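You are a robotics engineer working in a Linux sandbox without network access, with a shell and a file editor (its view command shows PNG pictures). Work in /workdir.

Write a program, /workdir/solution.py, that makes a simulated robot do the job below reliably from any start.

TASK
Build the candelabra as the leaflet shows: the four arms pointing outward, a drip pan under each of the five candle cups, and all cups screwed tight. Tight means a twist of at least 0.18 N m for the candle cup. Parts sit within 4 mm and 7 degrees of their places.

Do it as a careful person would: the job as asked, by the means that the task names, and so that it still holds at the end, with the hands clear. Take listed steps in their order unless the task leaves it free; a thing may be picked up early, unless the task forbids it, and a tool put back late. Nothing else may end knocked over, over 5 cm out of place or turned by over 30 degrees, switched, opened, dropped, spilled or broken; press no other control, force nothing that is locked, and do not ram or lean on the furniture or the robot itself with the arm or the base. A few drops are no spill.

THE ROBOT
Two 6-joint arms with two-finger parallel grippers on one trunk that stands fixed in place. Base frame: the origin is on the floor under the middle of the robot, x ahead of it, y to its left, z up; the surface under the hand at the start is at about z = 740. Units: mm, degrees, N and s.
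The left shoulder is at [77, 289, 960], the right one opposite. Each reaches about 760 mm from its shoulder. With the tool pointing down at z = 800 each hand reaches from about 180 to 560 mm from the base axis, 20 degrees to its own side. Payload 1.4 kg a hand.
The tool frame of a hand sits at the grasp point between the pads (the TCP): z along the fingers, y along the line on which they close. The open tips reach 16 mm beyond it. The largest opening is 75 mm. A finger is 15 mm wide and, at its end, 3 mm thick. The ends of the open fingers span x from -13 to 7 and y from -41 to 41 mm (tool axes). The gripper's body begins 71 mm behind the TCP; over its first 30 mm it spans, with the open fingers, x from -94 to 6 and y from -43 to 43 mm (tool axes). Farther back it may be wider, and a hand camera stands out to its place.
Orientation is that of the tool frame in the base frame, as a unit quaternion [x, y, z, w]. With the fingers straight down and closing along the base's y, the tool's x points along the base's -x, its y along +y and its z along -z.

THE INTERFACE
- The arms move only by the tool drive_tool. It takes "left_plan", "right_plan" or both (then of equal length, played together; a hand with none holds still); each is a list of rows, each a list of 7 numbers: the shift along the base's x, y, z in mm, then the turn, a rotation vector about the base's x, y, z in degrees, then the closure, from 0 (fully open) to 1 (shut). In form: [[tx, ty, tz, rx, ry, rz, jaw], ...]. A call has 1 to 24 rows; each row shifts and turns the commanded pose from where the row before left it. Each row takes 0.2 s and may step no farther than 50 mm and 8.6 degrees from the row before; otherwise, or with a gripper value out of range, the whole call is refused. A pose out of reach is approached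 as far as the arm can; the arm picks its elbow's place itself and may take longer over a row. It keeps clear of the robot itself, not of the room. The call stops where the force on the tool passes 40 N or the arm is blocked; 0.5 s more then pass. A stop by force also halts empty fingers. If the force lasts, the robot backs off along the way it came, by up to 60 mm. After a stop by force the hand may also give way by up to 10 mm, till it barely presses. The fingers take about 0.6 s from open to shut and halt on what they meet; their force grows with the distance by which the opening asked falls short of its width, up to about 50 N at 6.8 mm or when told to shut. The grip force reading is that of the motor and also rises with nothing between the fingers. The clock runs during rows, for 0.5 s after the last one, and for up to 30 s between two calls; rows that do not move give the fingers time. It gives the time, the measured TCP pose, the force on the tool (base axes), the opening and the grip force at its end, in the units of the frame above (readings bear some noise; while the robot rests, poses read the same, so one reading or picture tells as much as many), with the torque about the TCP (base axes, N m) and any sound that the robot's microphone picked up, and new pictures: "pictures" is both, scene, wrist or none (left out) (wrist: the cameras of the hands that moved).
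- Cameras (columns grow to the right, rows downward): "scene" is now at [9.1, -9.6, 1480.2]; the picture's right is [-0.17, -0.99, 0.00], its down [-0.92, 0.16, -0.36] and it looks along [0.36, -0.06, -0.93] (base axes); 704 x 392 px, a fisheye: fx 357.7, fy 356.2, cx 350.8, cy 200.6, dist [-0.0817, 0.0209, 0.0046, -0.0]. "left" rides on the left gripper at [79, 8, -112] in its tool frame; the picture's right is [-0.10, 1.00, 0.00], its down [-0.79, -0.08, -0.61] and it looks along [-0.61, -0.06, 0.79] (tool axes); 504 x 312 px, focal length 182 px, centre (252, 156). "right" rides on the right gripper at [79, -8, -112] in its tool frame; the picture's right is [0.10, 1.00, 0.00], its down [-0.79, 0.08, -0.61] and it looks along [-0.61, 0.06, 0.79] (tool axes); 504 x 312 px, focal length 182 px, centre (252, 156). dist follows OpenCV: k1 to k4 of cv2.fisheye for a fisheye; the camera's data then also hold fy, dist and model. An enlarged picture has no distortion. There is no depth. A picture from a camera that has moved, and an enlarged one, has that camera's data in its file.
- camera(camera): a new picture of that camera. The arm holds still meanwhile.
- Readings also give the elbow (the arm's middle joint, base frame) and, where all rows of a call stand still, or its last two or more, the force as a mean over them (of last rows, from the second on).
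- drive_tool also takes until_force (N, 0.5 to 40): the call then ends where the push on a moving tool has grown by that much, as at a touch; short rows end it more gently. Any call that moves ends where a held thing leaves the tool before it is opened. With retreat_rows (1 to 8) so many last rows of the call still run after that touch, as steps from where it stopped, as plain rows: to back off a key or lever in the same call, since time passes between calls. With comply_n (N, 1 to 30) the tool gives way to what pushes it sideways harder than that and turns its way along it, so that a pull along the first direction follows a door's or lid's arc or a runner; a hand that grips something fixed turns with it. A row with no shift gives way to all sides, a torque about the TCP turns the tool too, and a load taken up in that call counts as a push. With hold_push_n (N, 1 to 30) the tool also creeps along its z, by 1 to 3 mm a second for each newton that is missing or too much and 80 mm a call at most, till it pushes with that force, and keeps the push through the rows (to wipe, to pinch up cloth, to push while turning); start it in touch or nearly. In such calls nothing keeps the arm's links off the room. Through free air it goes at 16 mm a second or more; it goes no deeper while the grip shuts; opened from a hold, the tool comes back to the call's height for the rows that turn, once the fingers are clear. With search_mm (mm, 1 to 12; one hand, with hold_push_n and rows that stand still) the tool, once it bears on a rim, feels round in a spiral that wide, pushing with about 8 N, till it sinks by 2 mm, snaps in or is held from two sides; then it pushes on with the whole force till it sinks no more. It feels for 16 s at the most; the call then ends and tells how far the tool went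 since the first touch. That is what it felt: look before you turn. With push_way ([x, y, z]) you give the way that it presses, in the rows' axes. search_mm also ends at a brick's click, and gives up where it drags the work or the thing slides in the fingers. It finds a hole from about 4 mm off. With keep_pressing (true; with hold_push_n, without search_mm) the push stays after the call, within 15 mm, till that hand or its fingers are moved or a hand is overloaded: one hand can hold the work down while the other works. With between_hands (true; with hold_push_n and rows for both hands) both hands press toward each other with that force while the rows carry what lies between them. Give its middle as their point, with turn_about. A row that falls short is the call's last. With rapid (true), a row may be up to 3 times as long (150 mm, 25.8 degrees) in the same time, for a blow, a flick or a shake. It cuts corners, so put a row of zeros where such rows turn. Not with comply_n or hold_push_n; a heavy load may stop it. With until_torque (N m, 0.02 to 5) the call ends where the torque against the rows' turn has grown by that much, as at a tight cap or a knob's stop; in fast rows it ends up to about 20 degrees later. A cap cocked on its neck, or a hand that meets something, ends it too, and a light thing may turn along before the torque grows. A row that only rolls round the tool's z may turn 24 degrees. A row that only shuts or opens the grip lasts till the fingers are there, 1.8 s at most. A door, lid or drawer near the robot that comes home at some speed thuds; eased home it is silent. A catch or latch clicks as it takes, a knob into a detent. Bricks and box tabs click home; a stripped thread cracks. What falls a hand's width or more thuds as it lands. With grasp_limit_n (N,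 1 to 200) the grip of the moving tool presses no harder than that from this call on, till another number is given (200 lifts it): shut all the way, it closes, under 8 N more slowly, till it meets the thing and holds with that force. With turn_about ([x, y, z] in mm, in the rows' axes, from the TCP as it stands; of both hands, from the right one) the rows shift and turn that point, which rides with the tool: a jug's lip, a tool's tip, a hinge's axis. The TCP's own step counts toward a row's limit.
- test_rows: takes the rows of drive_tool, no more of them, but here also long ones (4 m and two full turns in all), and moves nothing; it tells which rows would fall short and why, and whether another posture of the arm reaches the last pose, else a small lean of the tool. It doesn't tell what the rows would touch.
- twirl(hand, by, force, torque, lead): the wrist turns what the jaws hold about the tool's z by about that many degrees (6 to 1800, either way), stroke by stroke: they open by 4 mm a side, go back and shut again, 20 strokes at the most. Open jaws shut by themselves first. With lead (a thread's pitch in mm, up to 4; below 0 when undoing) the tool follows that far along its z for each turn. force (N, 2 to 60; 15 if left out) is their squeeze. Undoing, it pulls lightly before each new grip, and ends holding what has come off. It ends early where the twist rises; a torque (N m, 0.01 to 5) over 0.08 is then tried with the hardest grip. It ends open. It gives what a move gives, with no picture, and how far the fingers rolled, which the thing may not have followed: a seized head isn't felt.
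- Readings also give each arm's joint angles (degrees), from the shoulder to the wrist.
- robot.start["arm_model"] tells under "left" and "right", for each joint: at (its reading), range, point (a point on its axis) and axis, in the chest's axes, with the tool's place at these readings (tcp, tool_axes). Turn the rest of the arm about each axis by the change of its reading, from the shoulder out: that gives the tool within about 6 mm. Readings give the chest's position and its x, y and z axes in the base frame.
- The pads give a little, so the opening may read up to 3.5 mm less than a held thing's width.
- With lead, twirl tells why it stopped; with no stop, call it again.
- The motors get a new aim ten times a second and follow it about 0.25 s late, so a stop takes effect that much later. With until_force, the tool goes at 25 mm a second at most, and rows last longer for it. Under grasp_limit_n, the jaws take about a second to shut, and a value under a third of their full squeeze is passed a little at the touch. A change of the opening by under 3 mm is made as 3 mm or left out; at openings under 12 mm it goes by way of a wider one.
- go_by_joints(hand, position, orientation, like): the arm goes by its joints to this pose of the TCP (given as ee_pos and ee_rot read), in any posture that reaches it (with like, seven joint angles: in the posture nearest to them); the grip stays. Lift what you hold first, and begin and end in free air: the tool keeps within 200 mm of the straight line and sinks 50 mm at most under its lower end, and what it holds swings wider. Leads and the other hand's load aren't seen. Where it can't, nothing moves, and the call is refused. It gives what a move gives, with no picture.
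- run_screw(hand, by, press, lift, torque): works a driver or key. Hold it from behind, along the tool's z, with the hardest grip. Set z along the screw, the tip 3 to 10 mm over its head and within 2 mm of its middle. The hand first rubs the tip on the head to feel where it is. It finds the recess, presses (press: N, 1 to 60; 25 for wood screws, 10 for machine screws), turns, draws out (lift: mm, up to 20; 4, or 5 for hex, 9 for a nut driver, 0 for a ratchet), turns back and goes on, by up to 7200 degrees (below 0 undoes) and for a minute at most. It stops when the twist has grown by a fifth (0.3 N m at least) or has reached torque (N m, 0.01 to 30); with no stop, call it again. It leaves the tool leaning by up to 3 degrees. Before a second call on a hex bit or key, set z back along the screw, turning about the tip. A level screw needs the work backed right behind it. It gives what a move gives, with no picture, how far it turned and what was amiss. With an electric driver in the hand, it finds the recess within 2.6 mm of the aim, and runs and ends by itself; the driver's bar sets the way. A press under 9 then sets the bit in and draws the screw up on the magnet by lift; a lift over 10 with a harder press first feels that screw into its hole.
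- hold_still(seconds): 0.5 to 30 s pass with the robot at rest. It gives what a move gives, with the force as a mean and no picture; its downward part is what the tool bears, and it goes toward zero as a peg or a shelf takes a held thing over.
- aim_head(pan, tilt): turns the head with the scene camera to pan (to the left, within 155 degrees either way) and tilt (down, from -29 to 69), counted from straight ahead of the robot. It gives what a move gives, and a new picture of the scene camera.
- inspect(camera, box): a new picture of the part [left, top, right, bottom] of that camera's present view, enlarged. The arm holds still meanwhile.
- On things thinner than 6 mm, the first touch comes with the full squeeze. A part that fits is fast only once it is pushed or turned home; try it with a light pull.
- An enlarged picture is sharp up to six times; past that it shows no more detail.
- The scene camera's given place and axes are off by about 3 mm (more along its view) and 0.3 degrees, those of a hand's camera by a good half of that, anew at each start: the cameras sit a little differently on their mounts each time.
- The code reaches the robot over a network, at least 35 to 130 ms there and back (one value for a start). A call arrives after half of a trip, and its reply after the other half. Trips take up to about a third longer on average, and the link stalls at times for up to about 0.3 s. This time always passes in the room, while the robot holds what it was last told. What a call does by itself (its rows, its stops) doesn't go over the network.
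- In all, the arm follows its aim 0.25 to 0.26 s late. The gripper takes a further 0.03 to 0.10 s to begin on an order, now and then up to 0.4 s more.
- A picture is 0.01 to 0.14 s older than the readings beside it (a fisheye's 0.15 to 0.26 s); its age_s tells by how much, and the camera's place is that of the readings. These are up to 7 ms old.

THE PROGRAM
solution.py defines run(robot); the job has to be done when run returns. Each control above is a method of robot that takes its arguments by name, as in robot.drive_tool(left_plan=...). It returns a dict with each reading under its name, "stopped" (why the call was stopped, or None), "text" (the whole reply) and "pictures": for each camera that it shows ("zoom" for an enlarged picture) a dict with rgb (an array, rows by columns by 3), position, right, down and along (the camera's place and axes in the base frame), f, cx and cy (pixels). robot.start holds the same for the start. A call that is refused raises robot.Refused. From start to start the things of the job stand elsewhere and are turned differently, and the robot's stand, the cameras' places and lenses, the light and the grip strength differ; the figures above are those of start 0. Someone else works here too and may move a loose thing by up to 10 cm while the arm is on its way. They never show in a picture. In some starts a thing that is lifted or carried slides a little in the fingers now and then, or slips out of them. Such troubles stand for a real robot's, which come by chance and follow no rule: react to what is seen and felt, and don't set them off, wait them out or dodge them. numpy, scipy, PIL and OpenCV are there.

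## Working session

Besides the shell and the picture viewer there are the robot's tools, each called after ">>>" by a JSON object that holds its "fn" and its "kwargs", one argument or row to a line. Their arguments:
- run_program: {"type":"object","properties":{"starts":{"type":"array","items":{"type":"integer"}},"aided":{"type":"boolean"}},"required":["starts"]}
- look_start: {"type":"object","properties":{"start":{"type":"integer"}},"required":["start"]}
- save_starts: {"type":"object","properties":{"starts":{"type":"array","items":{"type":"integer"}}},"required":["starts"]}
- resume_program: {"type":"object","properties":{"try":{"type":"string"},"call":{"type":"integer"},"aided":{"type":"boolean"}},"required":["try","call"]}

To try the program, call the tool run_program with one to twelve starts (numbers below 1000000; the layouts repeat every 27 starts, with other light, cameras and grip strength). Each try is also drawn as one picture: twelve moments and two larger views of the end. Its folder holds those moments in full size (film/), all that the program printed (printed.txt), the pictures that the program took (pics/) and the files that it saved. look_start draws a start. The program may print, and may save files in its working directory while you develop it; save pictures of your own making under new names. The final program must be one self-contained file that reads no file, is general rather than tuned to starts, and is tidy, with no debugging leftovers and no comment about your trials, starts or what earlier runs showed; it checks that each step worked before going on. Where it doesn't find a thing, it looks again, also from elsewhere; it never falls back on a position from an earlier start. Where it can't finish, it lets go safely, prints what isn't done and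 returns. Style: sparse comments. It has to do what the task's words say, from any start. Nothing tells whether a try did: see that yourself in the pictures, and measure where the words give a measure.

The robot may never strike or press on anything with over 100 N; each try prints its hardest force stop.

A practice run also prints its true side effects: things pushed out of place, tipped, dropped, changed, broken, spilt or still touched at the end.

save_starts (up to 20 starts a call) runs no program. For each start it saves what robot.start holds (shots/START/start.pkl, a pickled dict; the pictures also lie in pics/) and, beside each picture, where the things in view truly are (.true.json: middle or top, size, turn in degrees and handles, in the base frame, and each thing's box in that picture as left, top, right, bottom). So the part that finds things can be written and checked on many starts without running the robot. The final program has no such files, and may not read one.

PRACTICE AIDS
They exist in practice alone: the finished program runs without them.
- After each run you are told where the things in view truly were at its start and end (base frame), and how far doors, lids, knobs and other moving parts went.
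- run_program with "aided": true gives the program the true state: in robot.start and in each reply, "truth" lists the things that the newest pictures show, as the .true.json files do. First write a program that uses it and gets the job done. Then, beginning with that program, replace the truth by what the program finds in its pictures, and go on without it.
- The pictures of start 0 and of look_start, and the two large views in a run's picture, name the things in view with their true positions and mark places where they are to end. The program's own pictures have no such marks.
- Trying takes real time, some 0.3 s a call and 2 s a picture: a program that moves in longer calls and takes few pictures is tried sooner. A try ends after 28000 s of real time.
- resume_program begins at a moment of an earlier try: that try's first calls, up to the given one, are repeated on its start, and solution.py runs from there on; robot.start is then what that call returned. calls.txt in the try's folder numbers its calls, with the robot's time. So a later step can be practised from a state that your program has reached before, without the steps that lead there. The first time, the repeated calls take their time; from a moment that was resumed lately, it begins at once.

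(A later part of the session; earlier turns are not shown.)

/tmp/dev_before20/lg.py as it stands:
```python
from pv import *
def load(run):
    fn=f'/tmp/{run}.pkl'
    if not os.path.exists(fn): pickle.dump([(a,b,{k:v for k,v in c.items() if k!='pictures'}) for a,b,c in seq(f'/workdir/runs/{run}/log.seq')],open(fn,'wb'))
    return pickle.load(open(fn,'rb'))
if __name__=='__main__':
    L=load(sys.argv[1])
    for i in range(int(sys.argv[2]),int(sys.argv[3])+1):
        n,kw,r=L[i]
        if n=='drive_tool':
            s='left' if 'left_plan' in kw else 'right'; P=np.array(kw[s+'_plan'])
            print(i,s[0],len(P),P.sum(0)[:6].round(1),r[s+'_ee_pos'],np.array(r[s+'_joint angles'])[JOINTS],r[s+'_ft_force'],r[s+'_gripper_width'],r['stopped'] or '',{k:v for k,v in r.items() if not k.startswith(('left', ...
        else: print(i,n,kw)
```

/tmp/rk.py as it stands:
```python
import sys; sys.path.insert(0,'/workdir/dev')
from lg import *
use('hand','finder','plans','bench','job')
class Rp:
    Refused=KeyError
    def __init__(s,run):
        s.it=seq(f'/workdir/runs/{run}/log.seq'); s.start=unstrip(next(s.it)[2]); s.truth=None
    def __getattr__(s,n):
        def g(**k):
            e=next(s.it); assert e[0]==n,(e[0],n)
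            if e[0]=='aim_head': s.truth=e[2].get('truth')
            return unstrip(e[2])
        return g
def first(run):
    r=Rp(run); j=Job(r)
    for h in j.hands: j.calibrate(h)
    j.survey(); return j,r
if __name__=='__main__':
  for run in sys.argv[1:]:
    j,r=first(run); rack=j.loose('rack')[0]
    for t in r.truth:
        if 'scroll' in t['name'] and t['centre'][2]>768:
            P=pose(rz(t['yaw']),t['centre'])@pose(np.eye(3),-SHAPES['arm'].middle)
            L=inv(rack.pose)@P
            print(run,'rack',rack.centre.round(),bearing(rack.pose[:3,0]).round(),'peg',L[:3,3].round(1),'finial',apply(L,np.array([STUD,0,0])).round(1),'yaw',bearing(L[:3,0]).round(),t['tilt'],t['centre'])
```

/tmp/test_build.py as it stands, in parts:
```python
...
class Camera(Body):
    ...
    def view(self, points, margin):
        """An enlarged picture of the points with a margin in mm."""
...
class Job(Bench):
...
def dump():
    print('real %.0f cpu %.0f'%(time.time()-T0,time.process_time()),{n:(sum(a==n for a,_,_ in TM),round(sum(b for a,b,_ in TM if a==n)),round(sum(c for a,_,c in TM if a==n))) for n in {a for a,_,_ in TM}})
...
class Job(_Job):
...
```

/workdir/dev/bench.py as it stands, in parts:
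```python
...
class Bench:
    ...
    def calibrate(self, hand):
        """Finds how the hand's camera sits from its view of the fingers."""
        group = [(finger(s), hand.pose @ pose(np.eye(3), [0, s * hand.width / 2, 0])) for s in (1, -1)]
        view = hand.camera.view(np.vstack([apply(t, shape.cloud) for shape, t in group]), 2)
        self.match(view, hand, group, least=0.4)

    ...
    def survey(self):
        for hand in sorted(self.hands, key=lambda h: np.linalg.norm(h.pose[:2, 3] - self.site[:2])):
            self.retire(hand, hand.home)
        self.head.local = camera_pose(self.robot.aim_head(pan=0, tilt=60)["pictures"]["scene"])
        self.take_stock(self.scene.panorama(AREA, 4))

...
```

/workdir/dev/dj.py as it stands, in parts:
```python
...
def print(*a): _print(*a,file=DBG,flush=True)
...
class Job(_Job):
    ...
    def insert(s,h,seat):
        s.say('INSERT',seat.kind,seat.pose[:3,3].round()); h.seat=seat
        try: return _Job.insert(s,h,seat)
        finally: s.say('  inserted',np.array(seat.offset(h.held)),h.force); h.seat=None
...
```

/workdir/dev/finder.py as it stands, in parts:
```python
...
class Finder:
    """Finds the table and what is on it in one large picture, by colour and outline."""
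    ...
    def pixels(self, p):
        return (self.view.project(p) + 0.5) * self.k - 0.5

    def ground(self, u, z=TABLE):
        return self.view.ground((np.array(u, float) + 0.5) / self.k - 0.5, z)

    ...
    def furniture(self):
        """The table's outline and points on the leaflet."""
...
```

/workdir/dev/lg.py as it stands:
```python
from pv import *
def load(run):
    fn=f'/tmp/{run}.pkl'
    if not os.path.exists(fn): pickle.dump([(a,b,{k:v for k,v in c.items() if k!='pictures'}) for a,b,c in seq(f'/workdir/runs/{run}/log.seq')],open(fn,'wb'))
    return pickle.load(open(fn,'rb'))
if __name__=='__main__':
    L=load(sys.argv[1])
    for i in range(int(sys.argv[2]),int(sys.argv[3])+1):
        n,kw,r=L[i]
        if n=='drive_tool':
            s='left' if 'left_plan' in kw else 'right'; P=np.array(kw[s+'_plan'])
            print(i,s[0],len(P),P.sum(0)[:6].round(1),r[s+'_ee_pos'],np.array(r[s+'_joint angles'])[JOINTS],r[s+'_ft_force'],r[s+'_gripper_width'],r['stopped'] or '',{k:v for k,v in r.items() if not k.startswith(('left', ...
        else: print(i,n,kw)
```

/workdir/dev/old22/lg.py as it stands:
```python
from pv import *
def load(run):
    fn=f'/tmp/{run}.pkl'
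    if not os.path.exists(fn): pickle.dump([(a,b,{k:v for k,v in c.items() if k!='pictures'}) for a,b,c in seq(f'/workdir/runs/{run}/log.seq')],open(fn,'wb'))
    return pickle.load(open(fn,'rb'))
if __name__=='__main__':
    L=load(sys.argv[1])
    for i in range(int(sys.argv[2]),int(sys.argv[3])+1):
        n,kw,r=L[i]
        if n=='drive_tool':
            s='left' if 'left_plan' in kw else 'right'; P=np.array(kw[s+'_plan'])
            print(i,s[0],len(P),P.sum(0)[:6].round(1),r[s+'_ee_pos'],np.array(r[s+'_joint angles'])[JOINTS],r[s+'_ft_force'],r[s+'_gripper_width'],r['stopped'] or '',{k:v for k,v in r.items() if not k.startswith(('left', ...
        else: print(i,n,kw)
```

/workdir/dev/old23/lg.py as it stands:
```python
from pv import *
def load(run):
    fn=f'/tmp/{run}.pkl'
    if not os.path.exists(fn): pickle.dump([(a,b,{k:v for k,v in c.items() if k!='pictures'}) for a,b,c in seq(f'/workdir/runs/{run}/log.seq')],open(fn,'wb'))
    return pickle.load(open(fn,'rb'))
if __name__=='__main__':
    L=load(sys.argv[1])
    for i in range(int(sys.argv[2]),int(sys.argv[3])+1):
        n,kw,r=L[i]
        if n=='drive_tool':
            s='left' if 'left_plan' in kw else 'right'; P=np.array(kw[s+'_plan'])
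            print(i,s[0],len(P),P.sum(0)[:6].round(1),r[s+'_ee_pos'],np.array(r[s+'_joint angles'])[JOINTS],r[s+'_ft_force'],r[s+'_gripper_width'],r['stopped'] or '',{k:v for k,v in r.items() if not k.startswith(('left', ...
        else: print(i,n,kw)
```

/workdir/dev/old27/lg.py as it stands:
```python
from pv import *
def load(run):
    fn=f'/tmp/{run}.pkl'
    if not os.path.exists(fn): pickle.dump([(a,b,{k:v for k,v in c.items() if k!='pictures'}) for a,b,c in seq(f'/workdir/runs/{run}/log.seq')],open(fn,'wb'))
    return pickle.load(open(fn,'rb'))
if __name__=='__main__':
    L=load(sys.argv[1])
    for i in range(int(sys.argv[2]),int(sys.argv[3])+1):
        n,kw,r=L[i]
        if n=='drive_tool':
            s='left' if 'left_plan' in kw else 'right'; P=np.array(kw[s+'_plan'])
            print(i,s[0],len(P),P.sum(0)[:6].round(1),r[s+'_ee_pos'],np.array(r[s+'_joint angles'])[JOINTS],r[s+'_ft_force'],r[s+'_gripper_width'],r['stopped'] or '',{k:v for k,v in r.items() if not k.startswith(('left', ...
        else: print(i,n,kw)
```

View /tmp/m.png

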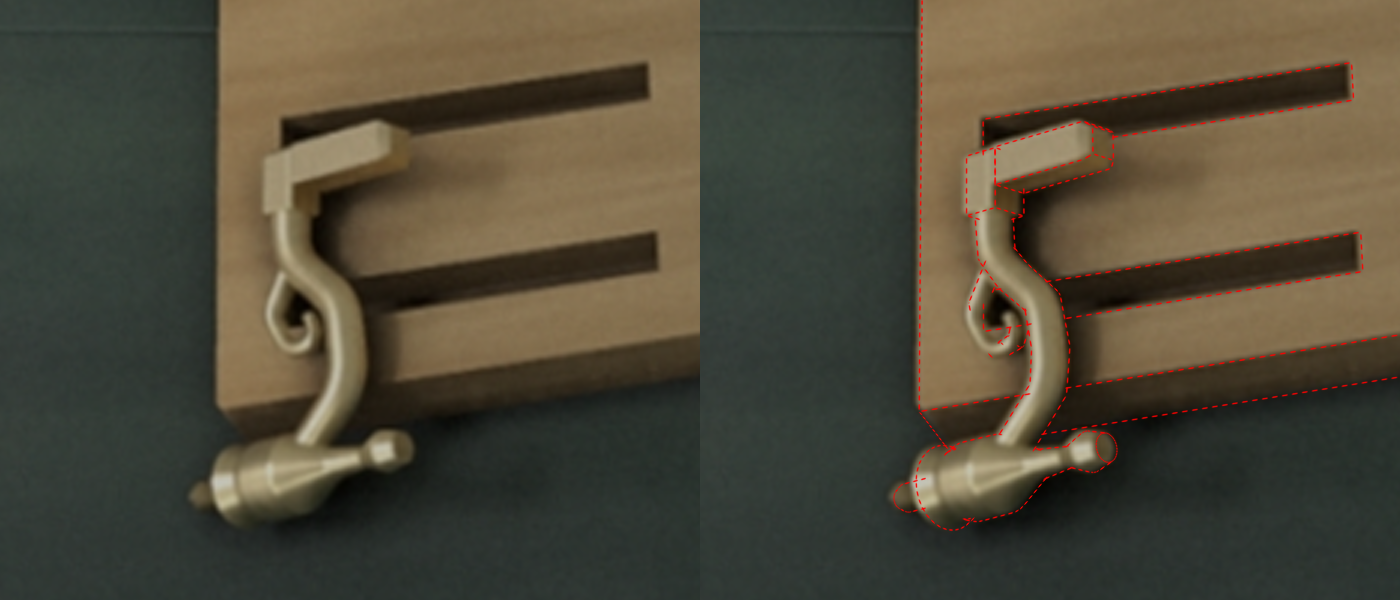

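```bash
cd /workdir/dev; cat > /tmp/b5.py <<'EOF'
import sys; sys.path.insert(0,'/tmp')
exec(open('/tmp/rk.py').read().split("if __name__")[0])
r=Rp(sys.argv[1]); j=Job(r); P=np.array([*eval(sys.argv[2]),756.])
for h in j.hands: j.calibrate(h)
_s=Finder.search
def search(s,known):
    u=s.pixels(P[None])[0].astype(int); sl=np.s_[u[1]-60:u[1]+60,u[0]-90:u[0]+90]
    small=cv2.resize(s.view.rgb,None,fx=s.k,fy=s.k,interpolation=cv2.INTER_AREA)[...,::-1]
    w=np.dstack([(s.weights*100+128).astype(np.uint8)]*3)
    print(s.cloth,s.k,(s.weights[u[1]-25:u[1]+25,u[0]-20:u[0]+20]>0).sum())
    cv2.imwrite('/tmp/m.png',cv2.resize(np.hstack([small[sl],w[sl]]),None,fx=4,fy=4,interpolation=cv2.INTER_NEAREST))
    return _s(s,known)
Finder.search=search
j.survey(); print(j.leaflet[0],j.leaflet[-25])
EOF
python3 /tmp/b5.py 028_start117 "[601,-54]"
```

```text
[np.float32(194.19171), np.float32(-0.03644331), np.float32(0.06891208)] 0.5011693722626313 511
[656.24 346.   740.  ] [645.73 -28.63 740.  ]
```

View /tmp/m.png

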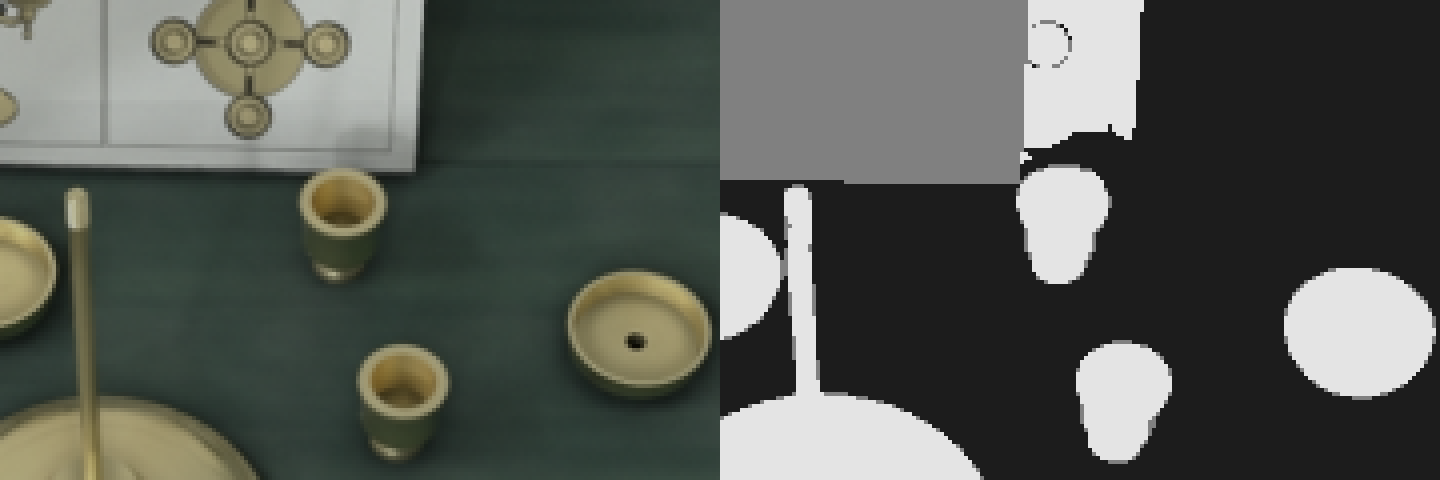

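```bash
cd /workdir/dev; cat > /tmp/lf.py <<'EOF'
import sys,glob; sys.path.insert(0,'/tmp')
exec(open('/tmp/rk.py').read().split("if __name__")[0])
k,n=int(sys.argv[1]),int(sys.argv[2])
runs=[p.split('/')[-2] for p in sorted(glob.glob('/workdir/runs/*/log.seq')) if p.split('/')[-2][:3] not in ('034','038','039')]
seen={}
for r in runs: seen[r.split('start')[1]]=r
out={}
for run in sorted(seen.values())[k::n]:
    r=Rp(run); j=Job(r)
    for h in j.hands: j.calibrate(h)
    def ts(v):
        f=Finder(v); C=[]; o=f.outline
        f.outline=lambda *a:(C.append(o(*a)),C[-1])[1]
        t,l=f.furniture(); out[run]=(f.ground(C[1]),l[0],l[-25])
    j.take_stock=ts; j.survey()
pickle.dump(out,open(f'/tmp/lf{k}.pkl','wb'))
EOF
(OMP_NUM_THREADS=1 python3 /tmp/lf.py 0 2 & OMP_NUM_THREADS=1 python3 /tmp/lf.py 1 2; wait); python3 - <<'EOF'
import pickle,numpy as np
np.set_printoptions(suppress=True,linewidth=200)
A={**pickle.load(open('/tmp/lf0.pkl','rb')),**pickle.load(open('/tmp/lf1.pkl','rb'))}
W=[]
for run,(c,a,b) in sorted(A.items()):
    w=np.linalg.norm(b-a); u=(b-a)/w; off=np.abs(np.cross(u,c-a)[:,2]); s=(c-a)@u
    w2=np.ptp(s[off<15]); W.append((w,w2))
    if abs(w-417)>8 or w2-w>1: print(run,round(w),round(w2),[(round(x),round(y)) for x,y in zip(s,off)])
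print(np.percentile(W,[0,10,50,90,100],axis=0).round())
EOF
```

```text
020_start10 427 427 [(448, 129), (427, 0), (0, 0), (-24, 127)]
022_start18 427 427 [(455, 175), (427, 0), (0, 0), (-37, 168)]
022_start37 421 428 [(445, 129), (428, 14), (421, 0), (0, 0), (-26, 129)]
023_start33 426 426 [(454, 196), (426, 0), (0, 0), (-51, 190)]
026_start54 425 425 [(458, 176), (425, 0), (0, 0), (-36, 176)]
026_start56 425 425 [(451, 193), (425, 0), (0, 0), (-51, 182)]
027_start68 367 423 [(-63, 192), (435, 192), (423, 8), (367, 0), (0, 0)]
028_start117 375 420 [(-61, 181), (428, 191), (420, 9), (375, 0), (0, 0)]
028_start96 426 426 [(448, 131), (426, 0), (0, 0), (-25, 127)]
028_start99 376 422 [(406, 184), (376, 0), (0, 0), (-46, 7), (-84, 177)]
[[367. 415.]
 [417. 418.]
 [421. 422.]
 [425. 425.]
 [427. 428.]]
```

```bash
cd /workdir/dev; ls; md5sum ../solution.py clean_a.py; cat mk.sh; grep -n "def furniture" -A75 finder.py
```

```text
F.npy
an1.py
an10.py
an2.py
an3.py
an4.py
an5.py
an6.py
an7.py
an8.py
an9.py
base.py
bench.py
clean_a.py
d7.py
dbg.py
dims.json
dims0.py
dims_new.json
dj.py
e1.py
e2.py
e3.py
finder.py
h1.py
h2.py
hand.py
head.py
inj.py
ins.py
job.py
kin.py
lay.py
ld.py
lg.py
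mk.sh
mock.py
mock2.py
mock3.py
old
old16
old19
old20
old21
old22
old23
old26
old27
old28
old29
parts.py
plans.py
pv.py
rec.py
rp.py
sh.sh
shapes.py
sight.pkl
t.py
t2.py
t3.py
t4.py
t_rack.py
tr.py
vision.py
world.py
x1.py
x2.py
x3.py
x4.py
x5.py
x6.py
x7.py
x8.py
57bfb5125af510bd272e2185178a2fd1  ../solution.py
57bfb5125af510bd272e2185178a2fd1  clean_a.py
#!/bin/bash
cd /workdir/dev; cat head.py kin.py shapes.py > ../solution.py; printf '\n\n' >> ../solution.py; cat vision.py parts.py world.py hand.py finder.py plans.py bench.py job.py "$@" >> ../solution.py; python3 -m py_compile ../solution.py; rm -rf ../__pycache__
73:    def furniture(self):
74-        """The table's outline and points on the leaflet."""
75-        table = self.ground(self.outline(cv2.blur(self.green, (5, 5)) > 0.45 * self.cloth[2], 7))
76-        paper = (self.light > 1.7 * self.cloth[0]) & (self.warmth < self.cloth[1] + 0.095) & self.area(table)
77-        corners = self.outline(ndimage.binary_closing(ndimage.binary_opening(paper, np.ones((5, 5))), np.ones((3, 61))), 9)
78-        if corners is None:
79-            return table, np.zeros((0, 3))
80-        corners = self.ground(corners)
81-        a, b = max(zip(corners, np.roll(corners, 1, 0)), key=lambda e: abs(e[0][1] - e[1][1]) - 2 * max(e[0][0], e[1][0]))
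82-        back = np.cross(b - a, UP) / np.linalg.norm(b - a) * np.sign(b[1] - a[1])
83-        rise = LEAFLET_HEIGHT * (np.cos(np.radians(LEAFLET_LEAN)) * UP + np.sin(np.radians(LEAFLET_LEAN)) * back)
84-        return table, np.array([a + s * (b - a) + t * rise for s in np.linspace(0, 1, 36) for t in np.linspace(0, 1, 25)])
85-
86-    def stencil(self, shape, t):
87-        """The shape's silhouette and the corner of its box."""
88-        meshes = [self.pixels(apply(t, m[:, ::max(1, m.shape[1] // 12)])) for m in shape.meshes]
89-        every = np.vstack([m.reshape(-1, 2) for m in meshes])
90-        corner = np.floor(every.min(0)).astype(int)
91-        mask = np.zeros((np.ceil(every.max(0)).astype(int) + 1 - corner)[::-1], np.float32)
92-        for mesh in meshes:
93-            mesh = np.round(mesh - corner).astype(np.int32)
94-            for i in range(len(mesh) - 1):
95-                cv2.fillConvexPoly(mask, cv2.convexHull(mesh[i:i + 2].reshape(-1, 2)), 1)
96-        return mask, corner
97-
98-    def covered(self, shape, t):
99-        mask, corner = self.stencil(shape, t)
100-        return cv2.warpAffine(mask, np.c_[np.eye(2), corner].astype(float), self.light.shape[::-1]) > 0
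101-
102-    def prepare(self, table, leaflet):
103-        """Weighs each pixel: 1 for a part, -1 for bare table and 0 where it cannot tell."""
104-        tint = np.abs(self.warmth - self.cloth[1])
105-        part = (tint > 0.075) | (self.light > 2.4 * self.cloth[0])
106-        self.weights = np.where(part, 1, np.where(tint < 0.05, -1, 0)).astype(np.float32)
107-        self.weights[~self.area(table) | (self.light < 22)] = 0
108-        if len(leaflet):
109-            self.weights[cv2.dilate(self.area(leaflet).astype(np.uint8), np.ones((7, 7), np.uint8)) > 0] = 0
110-
111-    def gone(self, shape, t):
112-        mask = self.covered(shape, t)
113-        return (self.weights[mask] < 0).sum() > 0.3 * mask.sum()
114-
115-    def explain(self, kind, t):
116-        mask = self.covered(SHAPES[kind], t)
117-        if not mask.any():
118-            return
119-        self.weights[(cv2.dilate(mask.astype(np.uint8), np.ones((5, 5), np.uint8)) > 0) & (self.weights > 0)] = 0
120-        if kind == "rack":
121-            lit = ndimage.binary_erosion(mask & (self.light > 0.55 * np.median(self.light[mask])))
122-            green, warmth = (a[lit] - np.median(a[lit]) for a in (self.green, self.warmth))
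123-            unlike = np.hypot(green / 0.015, warmth / 0.04)
124-            self.weights[lit] = np.where(unlike > 1, 1, np.where(unlike < 0.6, -0.5, 0))
125-
126-    def guesses(self, box, ways):
127-        """For each posture its best silhouette matches near the box: score, kind, pose and doubt."""
128-        middle = box[:2] + box[2:] / 2
129-        found = []
130-        for kind, rest, doubt, turns in ways:
131-            shape, scores = SHAPES[kind], []
132-            height = TABLE + apply(rest, shape.middle)[2]
133-            place = self.ground(middle, height)
134-            for turn in turns:
135-                t = pose(rz(turn), [*place[:2], TABLE]) @ rest
136-                mask, corner = self.stencil(shape, t)
137-                size = np.array(mask.shape[::-1])
138-                low = np.minimum(box[:2], box[:2] + box[2:] - size) - size // 5
139-                span = np.maximum(box[2:], 2 * size - box[2:]) + 2 * (size // 5)
140-                window = cv2.warpAffine(self.weights, np.c_[np.eye(2), -low].astype(float), tuple(map(int, span)))
141-                _, score, _, at = cv2.minMaxLoc(cv2.matchTemplate(window, mask, cv2.TM_CCORR))
142-                t[:3, 3] += self.ground(middle + low + at - corner, height) - place
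143-                scores.append((score - 0.15 * mask.sum(), kind, t, doubt))
144-            peaks = [s for i, s in enumerate(scores) if s[0] >= max(scores[i - 1][0], scores[(i + 1) % len(scores)][0])]
145-            found += sorted(peaks, key=lambda s: -s[0])[:2]
146-        return found
147-
148-    def racked(self, kind, t, doubt, others):
```

```bash
cat /tmp/b3.py; cat /tmp/reg.py; cat /tmp/cmp.py; cat /tmp/ed.py
```

```text
import sys; sys.path.insert(0,'/tmp')
exec(open('/tmp/rk.py').read().split("if __name__")[0])
from collections import Counter
r=Rp(sys.argv[1]); j=Job(r)
for h in j.hands: j.calibrate(h)
V=[]; ts=j.take_stock
j.take_stock=lambda v:(V.append(v),ts(v))
j.survey(); v=V[0]
im=draw(v,placed(j.things),k=1.0)
u=v.project(np.array([t.centre for t in j.things])); a=np.maximum(u.min(0)-150,0).astype(int); b=(u.max(0)+150).astype(int)
cv2.imwrite('/tmp/m.png',im[a[1]:b[1],a[0]:b[0]]); print(Counter(t.kind for t in j.things))
import sys,glob; sys.path.insert(0,'/tmp')
exec(open('/tmp/rk.py').read().split("if __name__")[0])
NAMES={'foot':'foot','stem':'stem','bead':'bead','hub':'hub','scrolled':'arm','neck':'neck','pan':'pan','cup':'cup'}
tag,k,n=sys.argv[1],int(sys.argv[2]),int(sys.argv[3]); out={}
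runs=[p.split('/')[-2] for p in sorted(glob.glob('/workdir/runs/*/log.seq')) if p.split('/')[-2][:3] not in ('034','038','039')]
seen={}
for r in runs: seen[r.split('start')[1]]=r
for run in sorted(seen.values())[k::n]:
    try: j,r=first(run)
    except Exception as e: print(run,'ERR',repr(e)[:60]); continue
    out[run]=[(t.kind,t.pose,t.centre) for t in j.things]
pickle.dump(out,open(f'/tmp/reg_{tag}_{k}.pkl','wb'))
import pickle,numpy as np,sys
from collections import Counter
L=lambda t:{**pickle.load(open(f'/tmp/reg_{t}_0.pkl','rb')),**pickle.load(open(f'/tmp/reg_{t}_1.pkl','rb'))}
A,B=L('old'),L(sys.argv[1] if len(sys.argv)>1 else 'new'); print(len(A),len(B))
for run in sorted(A):
    a,b=A[run],B[run]
    for nm,x in (('old',a),('new',b)):
        odd=[(k,c.round().tolist(),round(p[2,2],2)) for k,p,c in x if p[2,2]<0.97]
        if len(x)!=20 or odd: print(run,nm,len(x),odd)
    for k,p,c in b:
        d=[(np.linalg.norm(c-c2),p2,c2) for k2,p2,c2 in a if k2==k]; e,p2,c2=min(d,key=lambda z:z[0]) if d else (99,p,c)
        if e>1.5: print('   ',run,k,c.round(1),'old',c2.round(1),'tilt %.0f %.0f'%(np.degrees(np.arccos(min(1,p[2,2]))),np.degrees(np.arccos(min(1,p2[2,2])))))
def sub(fn,a,b,n=1):
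    s=open('/workdir/dev/'+fn).read()
    assert s.count(a)>=1,(fn,a)
    assert n==0 or s.count(a)==n,(fn,a,s.count(a))
    open('/workdir/dev/'+fn,'w').write(s.replace(a,b))
```

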